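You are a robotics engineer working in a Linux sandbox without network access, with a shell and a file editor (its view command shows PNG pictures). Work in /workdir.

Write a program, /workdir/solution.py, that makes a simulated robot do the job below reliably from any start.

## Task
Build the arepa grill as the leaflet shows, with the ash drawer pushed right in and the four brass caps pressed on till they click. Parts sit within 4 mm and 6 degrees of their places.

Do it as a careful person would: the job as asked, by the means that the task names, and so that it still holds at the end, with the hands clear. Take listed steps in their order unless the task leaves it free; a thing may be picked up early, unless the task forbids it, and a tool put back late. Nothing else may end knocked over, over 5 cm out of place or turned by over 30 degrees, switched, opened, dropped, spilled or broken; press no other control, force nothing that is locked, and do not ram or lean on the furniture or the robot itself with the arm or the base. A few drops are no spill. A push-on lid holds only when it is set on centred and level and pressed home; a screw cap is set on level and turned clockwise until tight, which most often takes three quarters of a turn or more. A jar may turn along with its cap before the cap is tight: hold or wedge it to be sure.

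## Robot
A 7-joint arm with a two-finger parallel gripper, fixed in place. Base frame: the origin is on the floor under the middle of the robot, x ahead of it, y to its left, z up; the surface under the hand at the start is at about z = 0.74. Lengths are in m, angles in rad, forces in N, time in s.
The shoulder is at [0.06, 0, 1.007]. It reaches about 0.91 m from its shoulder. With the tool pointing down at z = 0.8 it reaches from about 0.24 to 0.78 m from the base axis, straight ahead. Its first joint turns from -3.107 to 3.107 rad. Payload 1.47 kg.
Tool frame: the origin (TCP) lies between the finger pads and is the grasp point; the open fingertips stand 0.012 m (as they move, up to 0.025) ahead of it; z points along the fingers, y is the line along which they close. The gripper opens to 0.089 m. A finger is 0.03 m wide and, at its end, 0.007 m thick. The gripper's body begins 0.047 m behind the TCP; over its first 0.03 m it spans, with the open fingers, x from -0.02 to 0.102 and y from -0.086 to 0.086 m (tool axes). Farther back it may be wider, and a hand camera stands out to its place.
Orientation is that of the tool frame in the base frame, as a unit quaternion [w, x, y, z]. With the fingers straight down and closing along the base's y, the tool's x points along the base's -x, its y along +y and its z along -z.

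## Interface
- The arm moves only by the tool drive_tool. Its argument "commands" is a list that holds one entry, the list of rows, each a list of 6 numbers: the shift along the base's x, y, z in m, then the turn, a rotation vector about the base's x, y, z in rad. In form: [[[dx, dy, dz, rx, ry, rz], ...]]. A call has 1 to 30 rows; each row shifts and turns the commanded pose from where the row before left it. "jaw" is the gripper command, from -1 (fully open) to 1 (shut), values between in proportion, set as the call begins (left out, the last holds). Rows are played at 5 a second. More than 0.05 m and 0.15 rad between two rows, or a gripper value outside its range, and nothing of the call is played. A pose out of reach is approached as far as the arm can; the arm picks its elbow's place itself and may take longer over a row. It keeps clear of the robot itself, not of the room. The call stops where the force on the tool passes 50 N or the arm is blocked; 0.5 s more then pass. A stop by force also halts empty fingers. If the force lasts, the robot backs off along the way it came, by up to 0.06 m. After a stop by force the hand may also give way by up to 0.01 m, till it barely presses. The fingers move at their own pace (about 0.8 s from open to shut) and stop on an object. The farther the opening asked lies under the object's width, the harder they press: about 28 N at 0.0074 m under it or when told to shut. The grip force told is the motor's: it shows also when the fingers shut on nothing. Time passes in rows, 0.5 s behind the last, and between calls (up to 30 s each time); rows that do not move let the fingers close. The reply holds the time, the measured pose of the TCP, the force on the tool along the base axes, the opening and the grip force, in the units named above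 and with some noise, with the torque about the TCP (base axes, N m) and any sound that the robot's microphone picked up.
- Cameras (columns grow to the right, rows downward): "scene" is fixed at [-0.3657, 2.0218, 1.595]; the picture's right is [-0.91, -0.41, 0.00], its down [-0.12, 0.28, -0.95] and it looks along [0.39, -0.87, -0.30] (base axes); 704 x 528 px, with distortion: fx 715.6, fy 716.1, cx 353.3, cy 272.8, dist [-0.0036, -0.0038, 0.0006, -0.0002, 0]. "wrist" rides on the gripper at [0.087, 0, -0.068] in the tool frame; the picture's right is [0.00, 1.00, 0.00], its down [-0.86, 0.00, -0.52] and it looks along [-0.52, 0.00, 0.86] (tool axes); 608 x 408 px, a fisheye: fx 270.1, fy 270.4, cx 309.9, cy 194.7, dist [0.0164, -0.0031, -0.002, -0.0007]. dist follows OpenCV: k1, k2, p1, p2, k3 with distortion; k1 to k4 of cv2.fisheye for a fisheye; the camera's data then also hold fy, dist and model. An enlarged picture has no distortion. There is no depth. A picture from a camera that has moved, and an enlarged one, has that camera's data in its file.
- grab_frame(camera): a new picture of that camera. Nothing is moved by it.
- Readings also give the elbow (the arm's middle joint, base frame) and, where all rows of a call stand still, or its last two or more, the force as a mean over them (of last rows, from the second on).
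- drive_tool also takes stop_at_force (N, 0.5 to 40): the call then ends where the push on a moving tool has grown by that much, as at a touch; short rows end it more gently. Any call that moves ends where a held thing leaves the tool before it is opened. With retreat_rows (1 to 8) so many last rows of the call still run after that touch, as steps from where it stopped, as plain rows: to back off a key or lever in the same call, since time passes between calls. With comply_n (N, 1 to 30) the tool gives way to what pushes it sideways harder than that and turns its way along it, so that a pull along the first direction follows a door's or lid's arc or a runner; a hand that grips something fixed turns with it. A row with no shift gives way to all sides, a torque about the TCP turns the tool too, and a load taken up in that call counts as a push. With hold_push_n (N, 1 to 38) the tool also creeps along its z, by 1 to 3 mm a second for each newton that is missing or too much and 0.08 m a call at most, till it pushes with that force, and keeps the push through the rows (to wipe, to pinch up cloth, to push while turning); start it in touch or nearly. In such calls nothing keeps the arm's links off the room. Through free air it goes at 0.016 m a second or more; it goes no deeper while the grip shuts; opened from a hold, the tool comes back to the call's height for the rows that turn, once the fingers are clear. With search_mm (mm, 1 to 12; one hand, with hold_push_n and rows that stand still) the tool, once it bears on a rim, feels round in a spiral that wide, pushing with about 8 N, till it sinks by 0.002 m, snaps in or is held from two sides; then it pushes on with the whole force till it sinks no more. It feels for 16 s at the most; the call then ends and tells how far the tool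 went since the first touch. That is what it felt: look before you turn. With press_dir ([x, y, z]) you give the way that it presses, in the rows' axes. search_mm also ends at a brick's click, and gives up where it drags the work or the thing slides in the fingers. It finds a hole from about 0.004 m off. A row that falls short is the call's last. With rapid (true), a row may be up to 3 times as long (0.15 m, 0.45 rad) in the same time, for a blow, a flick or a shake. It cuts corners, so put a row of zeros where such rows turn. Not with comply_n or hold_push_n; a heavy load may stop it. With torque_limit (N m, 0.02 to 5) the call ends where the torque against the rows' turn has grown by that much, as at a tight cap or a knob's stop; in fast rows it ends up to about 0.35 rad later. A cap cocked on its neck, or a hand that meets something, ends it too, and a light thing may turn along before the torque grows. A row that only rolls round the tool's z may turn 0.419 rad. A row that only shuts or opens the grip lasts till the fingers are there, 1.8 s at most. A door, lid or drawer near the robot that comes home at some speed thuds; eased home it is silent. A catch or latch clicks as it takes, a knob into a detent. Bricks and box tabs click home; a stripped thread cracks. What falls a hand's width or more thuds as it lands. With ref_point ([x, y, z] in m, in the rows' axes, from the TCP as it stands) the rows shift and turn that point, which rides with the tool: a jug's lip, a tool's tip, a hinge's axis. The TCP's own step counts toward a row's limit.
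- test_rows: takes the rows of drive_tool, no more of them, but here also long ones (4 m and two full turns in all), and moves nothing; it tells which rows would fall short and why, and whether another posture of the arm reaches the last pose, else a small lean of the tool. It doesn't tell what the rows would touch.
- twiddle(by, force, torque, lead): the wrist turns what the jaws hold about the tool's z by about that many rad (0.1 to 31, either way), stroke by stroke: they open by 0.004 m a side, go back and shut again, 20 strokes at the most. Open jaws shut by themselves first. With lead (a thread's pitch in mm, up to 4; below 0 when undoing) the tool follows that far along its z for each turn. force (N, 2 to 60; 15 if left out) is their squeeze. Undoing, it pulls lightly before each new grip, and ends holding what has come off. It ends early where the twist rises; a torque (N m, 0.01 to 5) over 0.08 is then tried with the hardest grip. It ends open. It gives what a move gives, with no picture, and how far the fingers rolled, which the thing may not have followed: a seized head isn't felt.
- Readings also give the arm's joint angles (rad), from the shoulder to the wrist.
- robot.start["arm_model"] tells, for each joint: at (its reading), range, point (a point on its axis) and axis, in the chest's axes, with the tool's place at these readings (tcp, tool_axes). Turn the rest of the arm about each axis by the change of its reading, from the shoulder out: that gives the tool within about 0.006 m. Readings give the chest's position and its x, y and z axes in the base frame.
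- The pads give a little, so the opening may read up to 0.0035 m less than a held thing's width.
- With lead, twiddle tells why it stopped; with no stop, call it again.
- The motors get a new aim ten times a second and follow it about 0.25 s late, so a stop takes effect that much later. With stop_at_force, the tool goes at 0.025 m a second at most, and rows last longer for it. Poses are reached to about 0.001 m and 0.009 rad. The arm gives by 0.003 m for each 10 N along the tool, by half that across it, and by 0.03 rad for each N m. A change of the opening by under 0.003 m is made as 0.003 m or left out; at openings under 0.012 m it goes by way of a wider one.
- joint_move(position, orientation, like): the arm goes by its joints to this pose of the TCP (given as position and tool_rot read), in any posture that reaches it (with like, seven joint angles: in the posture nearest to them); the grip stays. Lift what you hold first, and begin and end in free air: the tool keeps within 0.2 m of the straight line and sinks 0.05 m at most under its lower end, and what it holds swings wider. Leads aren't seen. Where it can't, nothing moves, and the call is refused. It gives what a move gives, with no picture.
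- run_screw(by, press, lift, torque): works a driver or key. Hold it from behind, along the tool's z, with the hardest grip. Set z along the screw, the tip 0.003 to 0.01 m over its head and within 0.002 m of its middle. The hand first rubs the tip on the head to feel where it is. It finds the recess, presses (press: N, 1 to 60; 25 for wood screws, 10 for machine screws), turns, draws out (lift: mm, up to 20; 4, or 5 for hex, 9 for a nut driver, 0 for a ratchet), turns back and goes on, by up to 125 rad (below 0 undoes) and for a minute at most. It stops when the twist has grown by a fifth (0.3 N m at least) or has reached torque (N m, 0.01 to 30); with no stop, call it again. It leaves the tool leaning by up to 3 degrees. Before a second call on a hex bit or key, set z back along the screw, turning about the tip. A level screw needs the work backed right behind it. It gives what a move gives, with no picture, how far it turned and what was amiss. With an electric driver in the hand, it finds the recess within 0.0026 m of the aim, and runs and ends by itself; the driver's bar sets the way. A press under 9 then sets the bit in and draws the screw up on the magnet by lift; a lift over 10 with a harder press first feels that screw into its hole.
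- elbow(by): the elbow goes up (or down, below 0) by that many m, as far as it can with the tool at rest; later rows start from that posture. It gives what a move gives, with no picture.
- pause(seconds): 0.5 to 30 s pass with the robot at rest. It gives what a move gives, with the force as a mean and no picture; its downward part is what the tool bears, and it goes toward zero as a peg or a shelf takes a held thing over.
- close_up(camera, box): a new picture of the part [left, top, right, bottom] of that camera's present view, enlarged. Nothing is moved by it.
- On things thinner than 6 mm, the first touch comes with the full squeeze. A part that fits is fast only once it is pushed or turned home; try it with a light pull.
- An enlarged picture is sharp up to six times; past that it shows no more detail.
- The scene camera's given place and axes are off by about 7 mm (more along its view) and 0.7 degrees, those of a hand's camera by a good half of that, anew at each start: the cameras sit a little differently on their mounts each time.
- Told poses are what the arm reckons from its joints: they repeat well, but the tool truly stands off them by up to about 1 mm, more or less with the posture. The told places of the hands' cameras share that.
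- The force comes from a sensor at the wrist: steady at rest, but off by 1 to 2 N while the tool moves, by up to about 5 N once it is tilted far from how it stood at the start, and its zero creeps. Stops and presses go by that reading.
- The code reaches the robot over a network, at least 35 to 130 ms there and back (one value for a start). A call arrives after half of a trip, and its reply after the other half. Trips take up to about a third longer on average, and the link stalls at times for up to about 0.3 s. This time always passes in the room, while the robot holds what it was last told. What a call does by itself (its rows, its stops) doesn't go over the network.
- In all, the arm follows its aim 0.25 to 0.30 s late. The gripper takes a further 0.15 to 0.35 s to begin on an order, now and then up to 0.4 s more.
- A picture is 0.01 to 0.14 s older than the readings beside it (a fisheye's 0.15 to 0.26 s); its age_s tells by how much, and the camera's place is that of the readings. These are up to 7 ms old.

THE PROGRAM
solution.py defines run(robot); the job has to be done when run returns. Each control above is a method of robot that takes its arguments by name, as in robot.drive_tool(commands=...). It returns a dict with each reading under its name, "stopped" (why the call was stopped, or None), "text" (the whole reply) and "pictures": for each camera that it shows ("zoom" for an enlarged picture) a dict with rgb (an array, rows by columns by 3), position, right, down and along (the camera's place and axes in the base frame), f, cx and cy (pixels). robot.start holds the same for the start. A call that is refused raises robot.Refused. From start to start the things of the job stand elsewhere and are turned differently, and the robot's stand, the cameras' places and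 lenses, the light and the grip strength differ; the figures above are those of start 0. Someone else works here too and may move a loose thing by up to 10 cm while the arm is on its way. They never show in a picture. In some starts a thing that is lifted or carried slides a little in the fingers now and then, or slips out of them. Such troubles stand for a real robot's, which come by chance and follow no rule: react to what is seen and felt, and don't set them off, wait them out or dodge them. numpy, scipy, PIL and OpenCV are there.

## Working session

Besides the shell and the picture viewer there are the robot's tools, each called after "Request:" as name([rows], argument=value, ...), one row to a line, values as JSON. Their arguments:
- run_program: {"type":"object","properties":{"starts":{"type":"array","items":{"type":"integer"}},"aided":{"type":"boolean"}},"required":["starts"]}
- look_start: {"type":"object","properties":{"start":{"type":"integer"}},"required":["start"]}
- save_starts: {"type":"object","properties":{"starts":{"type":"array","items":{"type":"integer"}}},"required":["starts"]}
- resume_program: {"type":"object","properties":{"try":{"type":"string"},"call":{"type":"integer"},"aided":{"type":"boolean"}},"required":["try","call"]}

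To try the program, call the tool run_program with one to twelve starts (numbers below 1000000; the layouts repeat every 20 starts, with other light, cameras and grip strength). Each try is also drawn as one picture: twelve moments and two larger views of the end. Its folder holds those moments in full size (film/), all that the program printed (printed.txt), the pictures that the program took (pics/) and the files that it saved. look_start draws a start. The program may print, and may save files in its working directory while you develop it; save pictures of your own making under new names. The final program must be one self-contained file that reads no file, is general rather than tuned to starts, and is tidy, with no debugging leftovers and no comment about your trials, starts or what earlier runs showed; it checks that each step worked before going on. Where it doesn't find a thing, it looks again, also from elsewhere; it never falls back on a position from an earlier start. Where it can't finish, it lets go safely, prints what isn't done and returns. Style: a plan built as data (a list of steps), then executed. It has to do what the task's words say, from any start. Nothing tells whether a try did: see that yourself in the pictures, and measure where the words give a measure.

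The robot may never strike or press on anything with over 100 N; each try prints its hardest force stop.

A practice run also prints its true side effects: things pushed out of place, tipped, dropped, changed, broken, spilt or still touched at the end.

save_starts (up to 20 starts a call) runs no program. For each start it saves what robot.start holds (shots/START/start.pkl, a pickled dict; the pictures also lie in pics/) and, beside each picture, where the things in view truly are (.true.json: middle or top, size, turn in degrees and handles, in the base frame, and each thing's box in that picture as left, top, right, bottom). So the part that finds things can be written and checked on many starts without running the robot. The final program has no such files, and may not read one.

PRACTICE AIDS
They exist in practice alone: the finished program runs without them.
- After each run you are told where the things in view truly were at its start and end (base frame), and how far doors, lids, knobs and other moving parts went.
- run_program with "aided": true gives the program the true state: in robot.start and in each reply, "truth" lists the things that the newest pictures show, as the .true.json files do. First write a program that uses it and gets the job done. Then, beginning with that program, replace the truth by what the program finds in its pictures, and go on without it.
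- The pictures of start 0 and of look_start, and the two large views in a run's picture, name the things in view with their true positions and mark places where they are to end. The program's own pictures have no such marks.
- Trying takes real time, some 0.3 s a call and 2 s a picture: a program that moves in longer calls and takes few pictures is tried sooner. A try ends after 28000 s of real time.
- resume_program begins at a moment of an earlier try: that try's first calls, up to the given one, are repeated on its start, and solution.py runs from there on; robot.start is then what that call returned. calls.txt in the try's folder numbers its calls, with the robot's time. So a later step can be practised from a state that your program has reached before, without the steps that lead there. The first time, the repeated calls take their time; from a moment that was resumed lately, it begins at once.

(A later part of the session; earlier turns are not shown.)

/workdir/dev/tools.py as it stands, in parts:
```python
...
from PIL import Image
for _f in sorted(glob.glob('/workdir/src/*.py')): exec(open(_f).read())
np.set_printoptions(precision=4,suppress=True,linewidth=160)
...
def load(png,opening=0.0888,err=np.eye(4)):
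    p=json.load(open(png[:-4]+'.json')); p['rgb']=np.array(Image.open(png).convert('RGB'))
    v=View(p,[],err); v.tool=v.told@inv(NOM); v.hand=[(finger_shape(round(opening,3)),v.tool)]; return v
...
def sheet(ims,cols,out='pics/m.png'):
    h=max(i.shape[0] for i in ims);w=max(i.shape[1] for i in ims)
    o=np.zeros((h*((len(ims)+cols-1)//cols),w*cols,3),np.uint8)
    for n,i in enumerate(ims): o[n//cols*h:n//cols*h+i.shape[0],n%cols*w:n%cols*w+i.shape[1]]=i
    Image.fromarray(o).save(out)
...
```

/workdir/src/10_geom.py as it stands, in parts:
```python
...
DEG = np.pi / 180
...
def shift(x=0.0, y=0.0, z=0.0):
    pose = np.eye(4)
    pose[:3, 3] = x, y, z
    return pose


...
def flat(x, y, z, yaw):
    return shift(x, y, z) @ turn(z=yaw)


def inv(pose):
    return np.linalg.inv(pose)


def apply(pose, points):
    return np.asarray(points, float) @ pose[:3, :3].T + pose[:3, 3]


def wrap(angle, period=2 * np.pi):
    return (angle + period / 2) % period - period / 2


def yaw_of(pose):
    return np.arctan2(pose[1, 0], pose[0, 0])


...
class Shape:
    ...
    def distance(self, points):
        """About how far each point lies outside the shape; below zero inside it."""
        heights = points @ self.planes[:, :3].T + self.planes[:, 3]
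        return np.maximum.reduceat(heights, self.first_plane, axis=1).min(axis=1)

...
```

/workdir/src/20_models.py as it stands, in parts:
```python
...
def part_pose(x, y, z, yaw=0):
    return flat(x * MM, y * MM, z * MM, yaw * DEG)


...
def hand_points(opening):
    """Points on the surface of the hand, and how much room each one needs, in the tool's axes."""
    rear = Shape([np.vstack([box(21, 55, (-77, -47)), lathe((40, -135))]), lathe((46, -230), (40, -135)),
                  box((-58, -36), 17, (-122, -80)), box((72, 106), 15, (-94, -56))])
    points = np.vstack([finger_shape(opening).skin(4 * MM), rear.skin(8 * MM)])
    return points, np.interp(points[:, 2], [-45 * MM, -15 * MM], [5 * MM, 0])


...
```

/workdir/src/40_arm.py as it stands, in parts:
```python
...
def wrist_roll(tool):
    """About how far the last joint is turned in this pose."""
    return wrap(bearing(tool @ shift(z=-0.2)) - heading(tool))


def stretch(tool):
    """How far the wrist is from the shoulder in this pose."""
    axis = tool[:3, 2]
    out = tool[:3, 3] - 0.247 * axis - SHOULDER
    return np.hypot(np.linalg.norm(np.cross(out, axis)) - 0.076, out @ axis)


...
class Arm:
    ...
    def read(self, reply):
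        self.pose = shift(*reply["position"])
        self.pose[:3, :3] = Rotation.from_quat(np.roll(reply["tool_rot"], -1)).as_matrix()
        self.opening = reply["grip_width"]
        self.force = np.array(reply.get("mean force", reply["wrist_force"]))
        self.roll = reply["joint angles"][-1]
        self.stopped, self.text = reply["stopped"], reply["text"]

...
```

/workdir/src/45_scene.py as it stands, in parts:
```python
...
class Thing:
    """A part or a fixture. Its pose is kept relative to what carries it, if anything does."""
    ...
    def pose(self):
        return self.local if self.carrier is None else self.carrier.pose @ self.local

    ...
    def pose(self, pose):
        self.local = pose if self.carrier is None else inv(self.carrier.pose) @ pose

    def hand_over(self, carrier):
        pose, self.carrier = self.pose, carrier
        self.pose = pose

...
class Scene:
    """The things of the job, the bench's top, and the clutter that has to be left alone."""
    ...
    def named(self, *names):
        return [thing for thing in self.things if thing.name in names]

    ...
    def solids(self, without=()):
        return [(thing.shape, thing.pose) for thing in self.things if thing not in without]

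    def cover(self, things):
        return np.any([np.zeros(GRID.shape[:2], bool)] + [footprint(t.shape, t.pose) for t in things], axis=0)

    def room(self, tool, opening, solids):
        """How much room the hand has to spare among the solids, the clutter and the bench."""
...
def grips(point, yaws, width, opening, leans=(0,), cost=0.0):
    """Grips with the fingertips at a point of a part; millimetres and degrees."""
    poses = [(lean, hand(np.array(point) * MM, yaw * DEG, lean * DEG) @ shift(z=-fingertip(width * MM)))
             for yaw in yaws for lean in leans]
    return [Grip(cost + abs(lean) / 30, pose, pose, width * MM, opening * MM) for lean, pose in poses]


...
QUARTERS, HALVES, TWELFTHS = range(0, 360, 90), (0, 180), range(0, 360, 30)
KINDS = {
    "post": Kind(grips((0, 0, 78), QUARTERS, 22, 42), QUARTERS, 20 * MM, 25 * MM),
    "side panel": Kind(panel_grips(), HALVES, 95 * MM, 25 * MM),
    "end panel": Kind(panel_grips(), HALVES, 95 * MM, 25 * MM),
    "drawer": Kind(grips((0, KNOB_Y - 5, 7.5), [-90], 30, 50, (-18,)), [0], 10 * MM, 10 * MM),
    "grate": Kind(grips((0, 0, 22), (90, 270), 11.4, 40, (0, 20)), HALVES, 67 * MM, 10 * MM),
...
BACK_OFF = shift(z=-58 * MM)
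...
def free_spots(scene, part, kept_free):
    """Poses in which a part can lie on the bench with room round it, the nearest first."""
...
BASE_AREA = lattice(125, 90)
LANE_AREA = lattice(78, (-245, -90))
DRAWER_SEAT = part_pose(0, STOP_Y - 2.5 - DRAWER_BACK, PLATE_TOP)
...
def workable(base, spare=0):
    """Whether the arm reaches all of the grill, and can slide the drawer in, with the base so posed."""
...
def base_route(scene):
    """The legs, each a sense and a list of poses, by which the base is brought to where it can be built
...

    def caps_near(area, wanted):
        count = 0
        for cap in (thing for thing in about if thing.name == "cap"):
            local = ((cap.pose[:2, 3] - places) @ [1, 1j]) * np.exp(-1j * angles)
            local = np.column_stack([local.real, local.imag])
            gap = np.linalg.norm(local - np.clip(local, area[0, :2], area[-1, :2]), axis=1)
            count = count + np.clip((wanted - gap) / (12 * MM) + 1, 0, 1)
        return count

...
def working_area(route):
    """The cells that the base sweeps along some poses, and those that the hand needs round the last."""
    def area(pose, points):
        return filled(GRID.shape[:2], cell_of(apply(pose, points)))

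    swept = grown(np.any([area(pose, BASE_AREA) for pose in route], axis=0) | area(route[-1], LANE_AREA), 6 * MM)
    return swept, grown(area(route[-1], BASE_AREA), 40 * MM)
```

```bash
cd /workdir && grep -A16 -E '^--(45|53|61|67|68|69|84) ' runs/012_start4/texts.txt | grep -E '^--|position: \[0\.[1-9]|joint ang|elbow|tool_rot|reach' | cut -c1-200
cat >> dev/tools.py <<'E'
def state(run,call=None):
    fs=sorted(glob.glob(f'/workdir/runs/{run}/state_*.pkl')); f=fs[-1] if call is None else f'/workdir/runs/{run}/state_{call:04d}.pkl'
    d=pickle.load(open(f,'rb')); sc=Scene(d['height']); sc.to_edge=d['edge'].astype(float); sc.to_clutter=d['clutter'].astype(float)
    sc.things=[Thing(n,P) for n,P,c in d['things']]
    for t,(n,P,c) in zip(sc.things,d['things']):
        if isinstance(c,int): t.hand_over(sc.things[c])
    return sc
def plot(sc,masks=()):
    im=np.zeros(sc.to_edge.shape+(3,),np.uint8); im[sc.to_edge>0]=60; im[sc.to_clutter<0]=(200,200,0)
    for m,c in masks: im[m]=c
    im[sc.cover(sc.things)]+=np.array((90,50,0),np.uint8); return np.ascontiguousarray(im[0:340,30:650][::-1,::-1])
E
cat > /tmp/a.py <<'E'
exec(open('/workdir/dev/tools.py').read())
sc=state('012_start8'); B=sc.named('base')[0]; D=sc.named('drawer')[0]
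goals=[B.pose@DRAWER_SEAT]; g=KINDS['drawer'].grips[0]; T=goals[0]@g.pose
print(workable(B.pose),wrist_roll(T)/DEG,stretch(T),sc.room(T,g.opening,sc.solids(without=[D])+[(D.shape,goals[0])]))
pts,need=hand_points(.05); P=apply(T,pts)
for t in sc.things:
    d=t.shape.distance(apply(inv(t.pose),P))-need
    if d.min()<.004: print(t.name,d.min(),pts[d.argmin()])
print(len(free_spots(sc,D,np.any(working_area([B.pose]),axis=0))))
ims=[plot(sc)]
sc=state('012_start13'); B=sc.named('base')[0]; p=max(sc.named('side panel'),key=lambda t:t.pose[0,3]); print(p.pose[:3,3])
goals=[B.pose@part_pose(0,-70,34,a) for a in HALVES]; oth=sc.solids(without=[p])
for g in KINDS['side panel'].grips:
    T=p.pose@g.strain
    if stretch(T)<.645: print(round(g.cost,1),'st %.3f %.3f %.3f'%(stretch(T),stretch(T@BACK_OFF),stretch(shift(z=.025)@T)),'roll %.0f'%(wrist_roll(T)/DEG),'room %.4f'%sc.room(T,g.opening,oth+[(p.shape,p.pose)]),[('%.3f %.0f %.4f'%(stretch(G@g.pose),wrist_roll(G@g.pose)/DEG,sc.room(G@g.pose,g.opening,oth+[(p.shape,G)]))) for G in goals])
ims+=[plot(sc),plot(state('012_start4',33))]
sheet(ims,3)
E
python /tmp/a.py
```

```text
--45 close_up {'camera': 'wrist', 'box': [264, 148, 354, 238]}
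--46 drive_tool {}
position: [0.4208, -0.0604, 0.8267]
tool_rot: [0.002, 0.965, -0.261, 0.0]
joint angles: [-1.655, -0.922, 1.457, 2.508, 1.07, 1.122, -0.415]
elbow: [0.131, 0.2249, 1.1889]
--47 drive_tool {}
--
--53 drive_tool {'stop_at_force': 4}
position: [0.3307, -0.2697, 0.7684]
tool_rot: [0.0, 0.966, -0.26, 0.002]
joint angles: [-2.595, -0.471, 1.895, 2.517, 0.822, 0.63, -0.853]
elbow: [0.212, 0.0341, 1.2611]
--54 drive_tool {'jaw': -0.08108108108108114}
position: [0.3307, -0.2697, 0.7684]
--
--61 close_up {'camera': 'wrist', 'box': [265, 147, 355, 237]}
--62 drive_tool {}
position: [0.3545, -0.1899, 0.8267]
tool_rot: [-0.001, 1.0, -0.002, -0.001]
joint angles: [-1.85, -0.49, 1.321, 2.611, 0.695, 0.796, -1.086]
elbow: [0.144, 0.107, 1.272]
--63 drive_tool {}
--
--67 drive_tool {'stop_at_force': 30}
position: [0.3539, -0.1895, 0.7794]
tool_rot: [-0.001, 1.0, -0.003, 0.0]
joint angles: [-2.131, -0.36, 1.656, 2.641, 0.693, 0.583, -1.072]
elbow: [0.161, 0.063, 1.2798]
--68 drive_tool {}
position: [0.3303, 0.0894, 0.797]
tool_rot: [-0.002, 1.0, -0.002, -0.001]
joint angles: [-1.063, -1.838, 1.412, 2.756, 1.529, 1.881, -0.658]
elbow: [-0.0332, 0.2739, 0.9379]
--69 drive_tool {'stop_at_force': 4}
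position: [0.3305, 0.0898, 0.7874]
tool_rot: [-0.002, 1.0, -0.002, -0.001]
joint angles: [-1.056, -1.915, 1.449, 2.761, 1.593, 1.939, -0.648]
elbow: [-0.031, 0.2679, 0.9141]
out of reach, approached as far as the arm can: row 3 (row 3: the arm would meet the robot's body; short by 0.005 m and 0.0 rad)
--70 drive_tool {'jaw': -0.08108108108108114}
position: [0.3305, 0.0898, 0.7874]
--
--84 drive_tool {}
position: [0.31, 0.1499, 0.8471]
tool_rot: [-0.001, 0.965, -0.264, 0.0]
joint angles: [-1.023, -2.002, 1.176, 2.677, 1.426, 2.131, 0.021]
elbow: [-0.042, 0.2599, 0.903]
out of reach, approached as far as the arm can: row 15 (row 15: the arm would meet the robot's body; short by 0.028 m and 0.0 rad)
--85 drive_tool {}
position: [0.3096, 0.15, 0.9319]
True 146.62765711142933 0.27260719054082605 0.0008847329466135966
side panel 0.0008847329466135966 [-0.047  -0.0057 -0.08  ]
0
[0.7881 0.2658 0.75  ]
3.7 st 0.641 0.635 0.643 roll -65 room -0.0175 ['0.458 117 0.0109', '0.391 -82 0.0109']
4.1 st 0.641 0.637 0.643 roll -70 room -0.0206 ['0.470 119 0.0109', '0.390 -85 0.0109']
4.7 st 0.636 0.630 0.638 roll -67 room -0.0200 ['0.470 119 0.0109', '0.390 -85 0.0109']
3.0 st 0.636 0.629 0.637 roll -76 room -0.0200 ['0.493 122 0.0049', '0.384 -89 0.0049']
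3.8 st 0.625 0.614 0.625 roll -72 room -0.0200 ['0.493 122 0.0049', '0.384 -89 0.0049']
4.4 st 0.617 0.604 0.617 roll -69 room -0.0175 ['0.493 122 0.0049', '0.384 -89 0.0049']
3.2 st 0.645 0.642 0.645 roll -82 room -0.0225 ['0.509 124 0.0098', '0.387 -92 0.0098']
4.0 st 0.633 0.627 0.634 roll -78 room -0.0200 ['0.509 124 0.0098', '0.387 -92 0.0098']
4.8 st 0.622 0.613 0.622 roll -74 room -0.0200 ['0.509 124 0.0098', '0.387 -92 0.0098']
5.4 st 0.614 0.602 0.614 roll -71 room -0.0175 ['0.509 124 0.0098', '0.387 -92 0.0098']
```

View /workdir/pics/m.png

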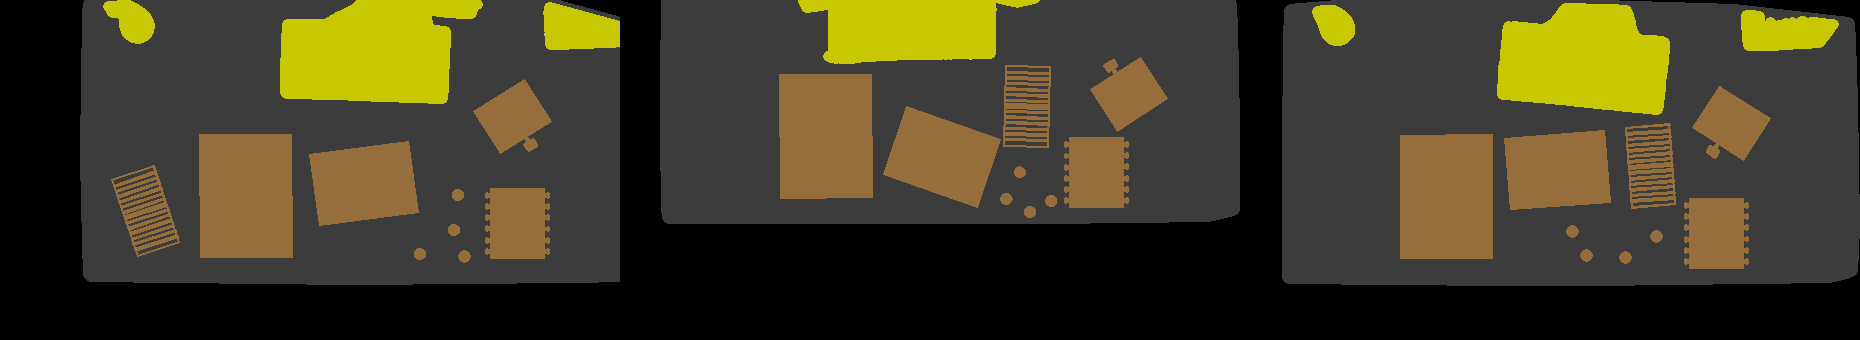

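```bash
cd /workdir && cat > /tmp/a.py <<'E'
exec(open('/workdir/dev/tools.py').read().replace("exec(open(_f).read())","exec(open(_f).read().replace('    goals = np.flatnonzero((np.abs(wrap(angles','    globals()[\"L\"]=dict(locals())\\n    goals = np.flatnonzero((np.abs(wrap(angles'))"))
sc=state('012_start2',206); B=sc.named('base')[0]; B.pose=flat(.5606,-.0797,.74,-82*DEG)
legs=base_route(sc); print([(a,len(l)) for a,l in legs],workable(B.pose),workable(B.pose,1))
for n in (np.flatnonzero(L['way']==0)[0],np.argmin(L['way']+L['unfit']+10*(np.linalg.norm(L['places']-legs[-1][1][-1][:2,3],axis=1)>.002)+10*(np.abs(wrap(L['angles']-yaw_of(legs[-1][1][-1])))>.02)) if legs else 0):
    print(L['places'][n],L['way'][n],L['unfit'][n],[round(float(x[n]),2) for x in (L['lack'](L['fixed'],BASE_AREA,.025),L['lack'](L['fixed'],LANE_AREA,.025),L['lack'](sc.to_clutter,BASE_AREA,.075),L['caps_near'](BASE_AREA,.056),L['caps_near'](LANE_AREA,.022))])
import re
for r in ('012_start2','012_start4','012_start8','012_start13','011_start4'):
    t=open(f'runs/{r}/texts.txt').read(); J=np.array([eval(x) for x in re.findall(r'joint angles: (\[.*\])',t)])
    print(r,' '.join('%.1f'%x for x in J[::5,2]))
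E
python /tmp/a.py
```

```text
[(0, 6), (1, 6)] False False
[ 0.5606 -0.0797] 0.0 0.5 [0.0, 0.0, 0.0, 0.0, 1.0]
[ 0.5706 -0.0747] 0.4156770782520314 0.7326334920116451 [0.0, 0.0, 0.02, 0.0, 0.18]
012_start2 -1.0 -0.7 -0.8 -0.9 -2.0 -1.8 -2.2 -0.7 -1.8 -2.2 -1.1 -0.8 -0.8 -0.9 -0.7 -0.6 -0.8 -0.5 -0.4 -0.6 -0.3 -0.2 -0.4 -0.2 -0.2 -0.2 -0.6 -0.4 -0.3 -0.3 -0.4 -0.0 -0.1 -0.1 -0.1 -0.1 -0.3 -0.0 -0.0
012_start4 -0.0 0.9 2.6 2.3 1.1 1.5 1.7 0.7 1.3 1.4 0.8 1.6 1.1 1.5 1.5 1.5 1.6 1.3
012_start8 -0.0 0.9 0.8 1.3 0.3 0.4 0.7 0.8 0.1 0.1 0.3 0.3 0.2 0.5 0.8 1.2 1.1 1.7 1.8 1.2 1.6 1.6 1.3 1.3 1.2 1.3 1.7 1.9 1.5 1.7 2.0 1.3 1.3 1.7 1.6 1.7 1.7 1.9
012_start13 -0.4 -0.8 -1.8 -2.1 -1.3 -2.0 -2.2 -2.4 -0.9 -0.8 -2.2 -1.2 -1.0 -1.2 -1.1 -1.1 -1.1 -1.1 -1.2 -1.0 -2.1 -2.0 -2.0 -2.0
011_start4 -0.0 0.9 2.6 2.3 1.8 1.3 1.6 1.4 1.0 1.9 2.4 2.4 2.4 2.3 2.4 2.4 2.4 1.9 2.0 2.2 2.0 1.4 1.7 0.3 0.8 0.8 0.3 0.7 0.7 0.4 0.7 0.4 0.4 0.6 0.4 0.4 0.6 0.2 -0.1 -0.1 0.1 -0.4 -0.4 -0.3
```

```bash
cd /workdir && ls -la . src dev && wc -l src/*.py
```

```text
.:
total 132
drwxr-xr-x 10 agent agent  4096 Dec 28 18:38 .
drwxr-xr-x 22 root  root   4096 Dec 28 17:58 ..
drwxr-xr-x  2 agent agent  4096 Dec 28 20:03 __pycache__
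drwxr-xr-x  2 agent agent  4096 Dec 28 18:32 data
drwxr-xr-x  2 agent agent  4096 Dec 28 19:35 dev
-rwxr-xr-x  1 agent agent   227 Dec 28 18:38 mk.sh
-rw-r--r--  1 agent agent   572 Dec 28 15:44 mont.py
drwxr-xr-x  2 agent agent  4096 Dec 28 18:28 pics
drwxr-xr-x 25 agent agent  4096 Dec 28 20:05 runs
drwxr-xr-x 22 agent agent  4096 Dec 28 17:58 shots
-rw-r--r--  1 agent agent   687 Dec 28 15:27 show.py
-rw-r--r--  1 agent agent 77216 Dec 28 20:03 solution.py
drwxr-xr-x  2 agent agent  4096 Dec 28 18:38 src
drwxr-xr-x  3 agent agent  4096 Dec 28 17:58 start0

dev:
total 104
drwxr-xr-x  2 agent agent 4096 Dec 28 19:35 .
drwxr-xr-x 10 agent agent 4096 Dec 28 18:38 ..
-rw-r--r--  1 agent agent 1301 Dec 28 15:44 e1.py
-rw-r--r--  1 agent agent 2137 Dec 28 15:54 e2.py
-rw-r--r--  1 agent agent 2567 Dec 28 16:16 e3.py
-rw-r--r--  1 agent agent  397 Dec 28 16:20 e4.py
-rw-r--r--  1 agent agent 2731 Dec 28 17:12 e5.py
-rw-r--r--  1 agent agent 3380 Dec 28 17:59 e6.py
-rw-r--r--  1 agent agent 1339 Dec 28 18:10 e7.py
-rw-r--r--  1 agent agent  256 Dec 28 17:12 err6.npy
-rw-r--r--  1 agent agent 1515 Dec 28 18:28 h1.py
-rw-r--r--  1 agent agent  501 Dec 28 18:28 h2.py
-rw-r--r--  1 agent agent 1484 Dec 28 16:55 m1.py
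-rw-r--r--  1 agent agent 1981 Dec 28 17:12 m2.py
-rw-r--r--  1 agent agent 3566 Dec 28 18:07 m3.py
-rw-r--r--  1 agent agent 2108 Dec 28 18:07 m4.py
-rw-r--r--  1 agent agent 1832 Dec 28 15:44 mini.py
-rw-r--r--  1 agent agent 4886 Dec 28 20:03 spy.py
-rw-r--r--  1 agent agent 1745 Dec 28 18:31 t1.py
-rw-r--r--  1 agent agent 1517 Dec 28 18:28 t2.py
-rw-r--r--  1 agent agent 1473 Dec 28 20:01 t3.py
-rw-r--r--  1 agent agent 1703 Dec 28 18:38 t4.py
-rw-r--r--  1 agent agent 5189 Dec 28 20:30 tools.py
-rw-r--r--  1 agent agent 1027 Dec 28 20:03 v.py

src:
total 88
drwxr-xr-x  2 agent agent  4096 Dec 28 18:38 .
drwxr-xr-x 10 agent agent  4096 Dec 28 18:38 ..
-rw-r--r--  1 agent agent  7123 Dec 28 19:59 10_geom.py
-rw-r--r--  1 agent agent  5650 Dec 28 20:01 20_models.py
-rw-r--r--  1 agent agent 10095 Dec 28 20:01 30_vision.py
-rw-r--r--  1 agent agent  7709 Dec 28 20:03 35_bench.py
-rw-r--r--  1 agent agent  6595 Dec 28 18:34 40_arm.py
-rw-r--r--  1 agent agent 15155 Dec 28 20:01 45_scene.py
-rw-r--r--  1 agent agent 20003 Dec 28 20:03 50_job.py
  178 src/10_geom.py
  123 src/20_models.py
  198 src/30_vision.py
  153 src/35_bench.py
  154 src/40_arm.py
  296 src/45_scene.py
  418 src/50_job.py
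 1520 total
```

```bash
cd /workdir && cat src/50_job.py
```

```text
# -------------------------------------------------------------------------------------- the job

BENCH_HEIGHT = 0.74
CRUISE = 0.165
SEEN, PLAINLY_SEEN = 0.42, 0.66
DRAWER_PUSH = grips((0, -93.3, 5), [-90], 0, 0, (-18,))[0].pose
CAP_PUSH = grips((0, 0, CAP_TOP), [0], 0, 0)[0].pose


def spreads(*rows):
    """Expected shifts (millimetres) and turns (degrees) of a thing: the usual ones, then wider ones."""
    return np.array(rows) * np.repeat([MM, DEG], 3)


FROM_ABOVE = spreads([7, 7, 0, 0, 0, 3.5], [16, 16, 0, 0, 0, 8])
UNDERFOOT = spreads([2.5, 2.5, 0, 0, 0, 1.2], [8, 8, 0, 0, 0, 4])
LYING = spreads([4, 4, 1, 0, 0, 2], [12, 12, 1, 0, 0, 6])
STANDING = spreads([3, 3, 0.7, 1.2, 0.7, 1.5], [5, 5, 3, 3, 2, 3])
CRADLED = spreads([0.8, 1.5, 0.3, 0, 0, 0.3], [2, 3, 1, 0.5, 0, 1])
IN_HAND = spreads([2.5, 0.7, 2, 0.7, 2.5, 0.7], [7, 0.7, 7, 1, 8, 1])
AT_REST = {"post": STANDING, "side panel": STANDING, "end panel": STANDING, "bar": CRADLED,
           "drawer": LYING, "grate": LYING, "cap": LYING * [1, 1, 1, 0, 0, 0]}


class Builder:
    """Carries out the steps of the plan."""

    def __init__(self, robot):
        self.arm, self.scene = Arm(robot), Scene(BENCH_HEIGHT)
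        self.base = self.held = self.held_by = self.taken_from = self.seat = None
        self.fitted = []

    # ------------------------------------------------------------------------------ getting about

    def raised(self, tool):
        """The pose, lifted till the hand and its load clear everything of the kit."""
        points = hand_points(round(self.arm.opening, 3))[0]
        if self.held:
            points = np.vstack([points, apply(self.held.local, self.held.shape.corners)])
        return pulled_in(shift(z=max(self.scene.height + CRUISE - apply(tool, points)[:, 2].min(), 0)) @ tool)

    def travel(self, goal, opening=None):
        """Rises, crosses the bench, and comes down to a pose."""
        if opening is not None and abs(opening - self.arm.opening) > 2 * MM:
            self.arm.move(self.raised(self.arm.aim))
        self.arm.move(self.raised(self.arm.aim), self.raised(goal), goal, opening=opening)

    def vantage(self, thing, height=0.22):
        """A pose from which the camera looks straight down on a thing."""
        out = bearing(thing.pose)
        return pulled_in(hand(apply(flat(*thing.pose[:2, 3], self.scene.height, out), [-0.07, 0, height]), out, CAMERA_SLANT))

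    # ------------------------------------------------------------------------------------ looking

    def sight(self, thing, view, choices, pivot=None):
        """Fits a thing, with all that it carries, to a view; tells whether it is there."""
        shape, others = self.scene.group_shape(thing), self.scene.solids(without=self.scene.group(thing))
        best = Fit(thing.pose, 0.0, 0)
        for spread in choices:
            if best.support < PLAINLY_SEEN:
                found = fit(shape, thing.pose, [view], spread, others, pivot)
                best = found if found.support > best.support + 0.08 else best
        if best.support > SEEN:
            thing.pose = best.pose
        return best.support > SEEN

    def close_up(self, thing, margin=8):
        return self.arm.look_at(np.vstack([other.corners() for other in self.scene.group(thing)]), margin)

    def glance(self, thing):
        """Whether a thing lies on the bench about where it was, as seen from here."""
        thing.pose = flat(*thing.pose[:2, 3], self.scene.height, yaw_of(thing.pose))
        return self.sight(thing, self.close_up(thing, 14), FROM_ABOVE)

    def inspect(self, thing):
        """The same, as seen from right above it."""
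        self.travel(self.vantage(thing, 0.26 if thing is self.base and self.fitted else 0.22), FULL_OPENING)
        return self.glance(thing)

    def scan(self):
        """Views of the whole bench from above."""
        stations = [hand((0.52, y, self.scene.height + 0.37), 0, CAMERA_SLANT) for y in np.linspace(0.44, -0.44, 5)]
        views = []
        for station in stations if self.arm.pose[1, 3] > 0 else stations[::-1]:
            self.travel(station, FULL_OPENING)
            views.append(self.arm.look())
        return views

    def locate(self, thing):
        """Finds a thing on the bench: where it was, else round about, else anywhere."""
        if self.inspect(thing):
            return
        last, others = thing.pose, self.scene.solids(without=self.scene.group(thing))
        for look_round in (lambda: [self.arm.look()], self.scan):
            bench = Bench(look_round(), self.scene.height)
            found = bench.caps(others) if thing.name == "cap" else bench.find(thing.name, self.scene.group_shape(thing), others)
            for thing.pose in sorted(found, key=lambda pose: apart(pose, last)[0])[:3]:
                if self.inspect(thing):
                    return
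        thing.pose = last
        raise Trouble(f"the {thing.name} was not found")

    def look_round_base(self):
        """Makes sure of where the base is, and of the loose parts near it."""
        self.locate(self.base)
        near = [part for part in self.scene.named("grate", "cap", "drawer")
                if part.carrier is None and apart(part.pose, self.base.pose)[0] < 0.3]
        for part in [part for part in near if not self.glance(part)]:
            self.locate(part)

    def get_ready(self):
        arm = self.arm
        arm.move(pulled_in(shift(z=max(self.scene.height + 0.35 - arm.pose[2, 3], 0)) @ arm.pose))
        arm.unfold(hand((0.45, arm.pose[1, 3], self.scene.height + 0.37), 0))

    def calibrate(self):
        """Learns how the camera sits on the hand, and, by touch, how high the bench is."""
        arm, base, views = self.arm, self.base, []
        out = bearing(base.pose)
        for yaw, lean in ((-90 * DEG, 0), (0, 0), (90 * DEG, 0), (0, CAMERA_SLANT)):
            spot = apply(flat(*base.pose[:3, 3], out + yaw), [-0.02 - 0.04 * lean, 0, 0.22 - 0.05 * lean])
            self.travel(pulled_in(hand(spot, out + yaw, lean)), FULL_OPENING)
            views.append(self.close_up(base, 14))
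        _, base.pose, support = fit_mount(views, base.shape, base.pose)
        if support < SEEN:
            raise Trouble("the base is not where it was")
        touch = hand(apply(base.pose, [0, 0, PLATE_TOP * MM + fingertip(0)]), out)
        self.travel(shift(z=40 * MM) @ touch, 0.0)
        untouched = arm.feel(shift(z=-7 * MM) @ touch, 4, stride=2.5 * MM)
        error = arm.pose[2, 3] - touch[2, 3]
        arm.move(shift(z=40 * MM) @ touch)
        if untouched or abs(error) > 6 * MM:
            raise Trouble("the base was not felt where it was seen")
        self.scene.height += error
        arm.mount_error, base.pose, _ = fit_mount(views, base.shape, shift(z=error) @ base.pose)

    def survey(self):
        """Finds all the parts, and what else is on the bench."""
        scene = self.scene = Scene(self.scene.height)

        def add(name):
            for pose in bench.find(name, packed_shape(name), scene.solids()):
                thing = Thing(name, pose)
                scene.things += [thing, *(Thing(part, pose @ place, thing) for part, place in PACKED.get(name, ()))]
                return thing
            raise Trouble(f"the {name} was not found")

        views = self.scan()
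        bench = Bench(views, scene.height)
        self.base = add("base")
        self.calibrate()
        for view in views:
            view.pose = view.told @ self.arm.mount_error
        bench = Bench(views, scene.height)
        found = [add(name) for name in ("rack", "grate", "drawer", "holder")]
        caps = bench.caps(scene.solids())[:4]
        if len(caps) < 4:
            raise Trouble("not all the caps were found")
        scene.things += [Thing("cap", pose) for pose in caps]
        top, clutter = bench.top_and_clutter(scene.solids())
        scene.to_edge, scene.to_clutter = distance_from(~top), distance_from(clutter)
        for thing in found:
            self.locate(thing)

    # ------------------------------------------------------------------------ taking and leaving

    def reach_in(self, tool):
        """Brings the open fingers from just behind a pose to it."""
        self.arm.settle(tool @ BACK_OFF)
        if not self.arm.feel(tool, 8):
            self.arm.move(tool @ BACK_OFF, pace=0.4)
            raise Trouble("the fingers met something")

    def pinch(self, grip):
        self.arm.grip(0)
        if not 0.4 * grip.width < self.arm.opening or abs(self.arm.opening - grip.width) > 4 * MM:
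            self.open_and_leave(grip)
            raise Trouble("the fingers did not close on the part")

    def open_and_leave(self, grip):
        self.arm.grip(min(max(grip.opening, self.arm.opening + 8 * MM), FULL_OPENING))
        self.arm.move(pulled_in(self.arm.aim @ BACK_OFF), pace=0.4)

    def take(self, part, grip):
        arm = self.arm
        self.travel(part.pose @ grip.strain @ BACK_OFF, grip.opening)
        if not self.sight(part, self.close_up(part), AT_REST[part.name]):
            self.locate(part.carrier or part)
            raise Trouble(f"the {part.name} was not where it had been")
        self.reach_in(part.pose @ grip.strain)
        self.pinch(grip)
        self.held, self.held_by, self.taken_from = part, grip, part.pose
        part.carrier, part.local = arm, inv(grip.pose)
        if not arm.feel(shift(z=KINDS[part.name].lift) @ arm.aim, 30):
            raise Trouble(f"the {part.name} did not come free")

    def let_go(self, carrier=None):
        self.held.hand_over(carrier)
        self.held = None
        self.open_and_leave(self.held_by)

    def holding(self, pose):
        """The tool's pose that gives the held part this pose."""
        return pose @ inv(self.held.local)

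    def check_hold(self, view):
        if not self.sight(self.held, view, IN_HAND, pivot=inv(self.held.local)):
            raise Trouble(f"the {self.held.name} is not seen in the fingers")

    def put_down(self, spot):
        """Lays the held part on the bench."""
        part = self.held
        self.travel(self.holding(shift(z=30 * MM) @ spot))
        self.arm.feel(self.holding(shift(z=-4 * MM) @ spot), 4)
        self.let_go()
        part.pose = spot

    def set_aside(self, part, kept_free, suits=lambda spot: True):
        """Moves a loose part to a free spot that suits."""
        for spot in free_spots(self.scene, part, kept_free)[:400]:
            choice = suits(spot) and choose_grip(self.scene, part, CARRYING_GRIPS[part.name], [spot])
            if choice:
                self.take(part, choice[0])
                self.put_down(spot)
                self.locate(part)
                return
        raise Trouble(f"there is no place for the {part.name}")

    # ----------------------------------------------------------------------------------- the base

    def clear_way(self, route):
        """Moves loose parts out of the way of the base, of the drawer, and of the hand."""
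        swept, beside = working_area(route)
        for part in self.scene.named("grate", "cap"):
            if part.carrier is None and (self.scene.cover([part]) & (swept | beside if part.name == "cap" else swept)).any():
                self.set_aside(part, swept | beside)

    def drag(self, sense, leg):
        """Draws the base along a leg of its route, as far as one grip allows."""
        arm, base, scene = self.arm, self.base, self.scene
        others, way = scene.solids(without=scene.group(base)), unit(leg[-1][:3, 3] - leg[0][:3, 3])

        def merit(grip):
            tools = [pose @ grip.pose for pose in leg]
            free = list(itertools.takewhile(lambda tool: usable(scene, grip, tool, others, 0), tools))
            lever = 0 if sense else np.cross(way, tools[0][:3, 3] - leg[0][:3, 3])[2]
            return len(free) - 20 * abs(lever) - 0.1 * max(abs(wrist_roll(tool)) for tool in tools), grip, free

        options = [merit(grip) for grip in rib_grips(sense) if usable(scene, grip, base.pose @ grip.strain, scene.solids(), 0)]
        _, grip, tools = max(options, key=lambda option: option[0], default=(0, None, []))
        if len(tools) < 3:
            raise Trouble("the base cannot be gripped")
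        self.travel(base.pose @ grip.strain @ BACK_OFF, grip.opening)
        if not self.sight(base, self.close_up(base), UNDERFOOT):
            return
        self.reach_in(base.pose @ grip.strain)
        if not sense:
            self.pinch(grip)
        for tool in tools[:1]:
            arm.feel(tool, 35)
        arm.drive([step_between(*pair) / 2 for pair in zip([arm.aim, *tools], tools) for _ in range(2)] + [STILL] * 3, stop_at_force=35)
        moved = arm.pose @ inv(grip.pose)
        base.pose = flat(*moved[:2, 3], scene.height, yaw_of(moved))
        if sense:
            arm.feel(arm.aim @ inv(grip.pose) @ grip.strain, 15)
        self.open_and_leave(grip)

    def place_base(self):
        """Brings the base to where the arm can work all round it, and clears the drawer's lane."""
        for _ in range(8):
            self.look_round_base()
            legs = base_route(self.scene)
            self.clear_way([self.base.pose, *(pose for _, leg in legs for pose in leg)])
            if not legs:
                return
            self.drag(*legs[0])
        raise Trouble("the base could not be brought into place")

    def clear_lane(self):
        self.look_round_base()
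        self.clear_way([self.base.pose])

    # ---------------------------------------------------------------------------- fitting a part

    def at(self, seat, out=0.0, height=0.0):
        """The tool's pose that holds the part so far out of, and above, its seat."""
        return self.holding(self.base.pose @ shift(y=-out, z=height) @ seat)

    def short_of(self, seat):
        """How far the held part still is from its seat, along the base's axes."""
        return (inv(self.base.pose) @ self.held.pose)[:3, 3] - seat[:3, 3]

    def line_up(self, seat, out, height):
        """Carries the held part to a pose off its seat, and sights it and the grill there."""
        part, base = self.held, self.base
        self.travel(self.at(seat, out, height))
        around = np.vstack([apply(base.pose @ seat, part.shape.corners), part.corners()])
        view = self.arm.look_at(np.vstack([around + side for side in box(25, 25, 0) * MM]))
        self.check_hold(view)
        if not self.sight(base, view, UNDERFOOT, pivot=shift(*seat[:3, 3])):
            raise Trouble("the base is not where it was")

    def lower_in(self, seat, play=None):
        """Lowers the held part into its seat, and lets go if it ends no more than play above it."""
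        arm, entry = self.arm, KINDS[self.held.name].entry
        self.line_up(seat, 0, entry + 20 * MM)
        arm.settle(self.at(seat, height=entry + 10 * MM))
        arm.feel(self.at(seat, height=-6 * MM), 10, stride=4 * MM)
        short = self.short_of(seat)[2]
        if short > (play or min(0.4 * entry, 7 * MM)):
            arm.feel(shift(z=entry + 20 * MM - short) @ arm.aim, 30)
            raise Trouble(f"the {self.held.name} did not go down")
        self.let_go(self.base)

    def push(self, contact, way, run, force):
        """Pushes with shut fingers, from so far before the pose where they should meet resistance;
        tells how far before it they did."""
        arm, start = self.arm, shift(*-run * way) @ contact
        arm.move(start @ BACK_OFF, opening=0.0, pace=0.5)
        arm.move(start, pace=0.4)
        arm.feel(shift(*0.02 * way) @ contact, force, stride=2 * MM)
        short = (contact[:3, 3] - arm.pose[:3, 3]) @ way
        arm.move(start, start @ BACK_OFF, pace=0.4)
        return short

    def slide_in(self, seat):
        arm = self.arm
        self.line_up(seat, 60 * MM, CRUISE)
        arm.move(self.at(seat, DRAWER_RUN + 20 * MM, CRUISE), self.at(seat, DRAWER_RUN + 20 * MM, 30 * MM), pace=0.7)
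        arm.settle(self.at(seat, DRAWER_RUN, 15 * MM))
        arm.feel(self.at(seat, DRAWER_RUN, 1 * MM), 4)
        arm.feel(self.at(seat, 6 * MM, 1 * MM), 10)
        short = -self.short_of(seat)[1]
        if short > 25 * MM:
            arm.feel(self.at(seat, DRAWER_RUN + 20 * MM, 2 * MM), 30)
            raise Trouble("the drawer did not go in")
        self.let_go(self.base)
        self.push(self.base.pose @ seat @ DRAWER_PUSH, self.base.pose[:3, 1], short + 12 * MM, 10)

    def press_on(self, seat):
        self.lower_in(seat, 6.5 * MM)
        contact = hand(apply(self.base.pose @ seat, CAP_PUSH[:3, 3]), heading(self.arm.aim))
        self.push(contact, np.array([0, 0, -1.0]), 12 * MM, 40)

    def fetch(self, name, seat):
        """Takes the nearest spare part of that name with a grip that also serves at its seat."""
        scene, kind = self.scene, KINDS[name]
        part = min((part for part in scene.named(name) if part not in self.fitted),
                   key=lambda part: (part.carrier is not self.base, np.linalg.norm(part.pose[:2, 3] - SHOULDER[:2])))
        goals = [self.base.pose @ seat @ turn(z=angle * DEG) for angle in kind.turns]
        if not choose_grip(scene, part, kind.grips, goals) and part.carrier is None:
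            self.set_aside(part, np.any(working_area([self.base.pose]), axis=0),
                           lambda spot: choose_grip(scene, part, kind.grips, goals, spot))
        choice = choose_grip(scene, part, kind.grips, goals)
        if not choice:
            raise Trouble(f"there is no grip for the {name}")
        self.seat = inv(self.base.pose) @ choice[1]
        self.take(part, choice[0])

    def mount(self, name, seat, way):
        """Fits a part in the given way, and checks by sight that it sits in its place."""
        if not self.held:
            self.fetch(name, seat)
        part = self.held
        way(self, self.seat)
        part.local = self.seat
        if self.arm.opening < self.held_by.width:
            self.arm.grip(self.held_by.opening)
        seen = self.sight(part, self.close_up(part), AT_REST[name])
        distance, angle = apart(part.local, self.seat)
        if not seen or distance > 4 * MM or angle > 5 * DEG:
            raise Trouble(f"the {name} is not seen in its place")
        part.local = self.seat
        self.fitted.append(part)

    def withdraw(self):
        self.inspect(self.base)


Step = namedtuple("Step", "title action arguments", defaults=[()])
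POST_FOOT = SOCKET_TOP - TENON
CORNERS = [(x, y) for y in (SOCKET_Y, -SOCKET_Y) for x in (-SOCKET_X, SOCKET_X)]


def mounting(name, places, way):
    return [Step(f"{name} {number} of {len(places)}", Builder.mount, (name, part_pose(*place), way))
            for number, place in enumerate(places, 1)]


PLAN = [
    Step("unfolding the arm", Builder.get_ready),
    Step("finding the parts", Builder.survey),
    Step("base", Builder.place_base),
    *mounting("post", [(x, y, POST_FOOT) for x, y in CORNERS], Builder.lower_in),
    *mounting("side panel", [(0, y, SOCKET_TOP) for y in (SOCKET_Y, -SOCKET_Y)], Builder.lower_in),
    *mounting("end panel", [(x, 0, SOCKET_TOP, 90) for x in (-SOCKET_X, SOCKET_X)], Builder.lower_in),
    Step("clearing the drawer's lane", Builder.clear_lane),
    *mounting("drawer", [(0, STOP_Y - 2.5 - DRAWER_BACK, PLATE_TOP)], Builder.slide_in),
    *mounting("grate", [(0, 0, SOCKET_TOP + LEDGE_TOP)], Builder.lower_in),
    *mounting("bar", [(x, 0, SOCKET_TOP + NOTCH_FLOOR + 5) for x in NOTCHES], Builder.lower_in),
    *mounting("cap", [(x, y, POST_FOOT + POST_TOP) for x, y in CORNERS], Builder.press_on),
    Step("withdrawing", Builder.withdraw),
]


def run(robot):
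    builder = Builder(robot)
    for number, step in enumerate(PLAN):
        for _ in range(3):
            try:
                step.action(builder, *step.arguments)
                break
            except Trouble as trouble:
                print(f"{step.title}: {trouble}")
        else:
            print("Not done:", ", ".join(step.title for step in PLAN[number:]))
            return
```

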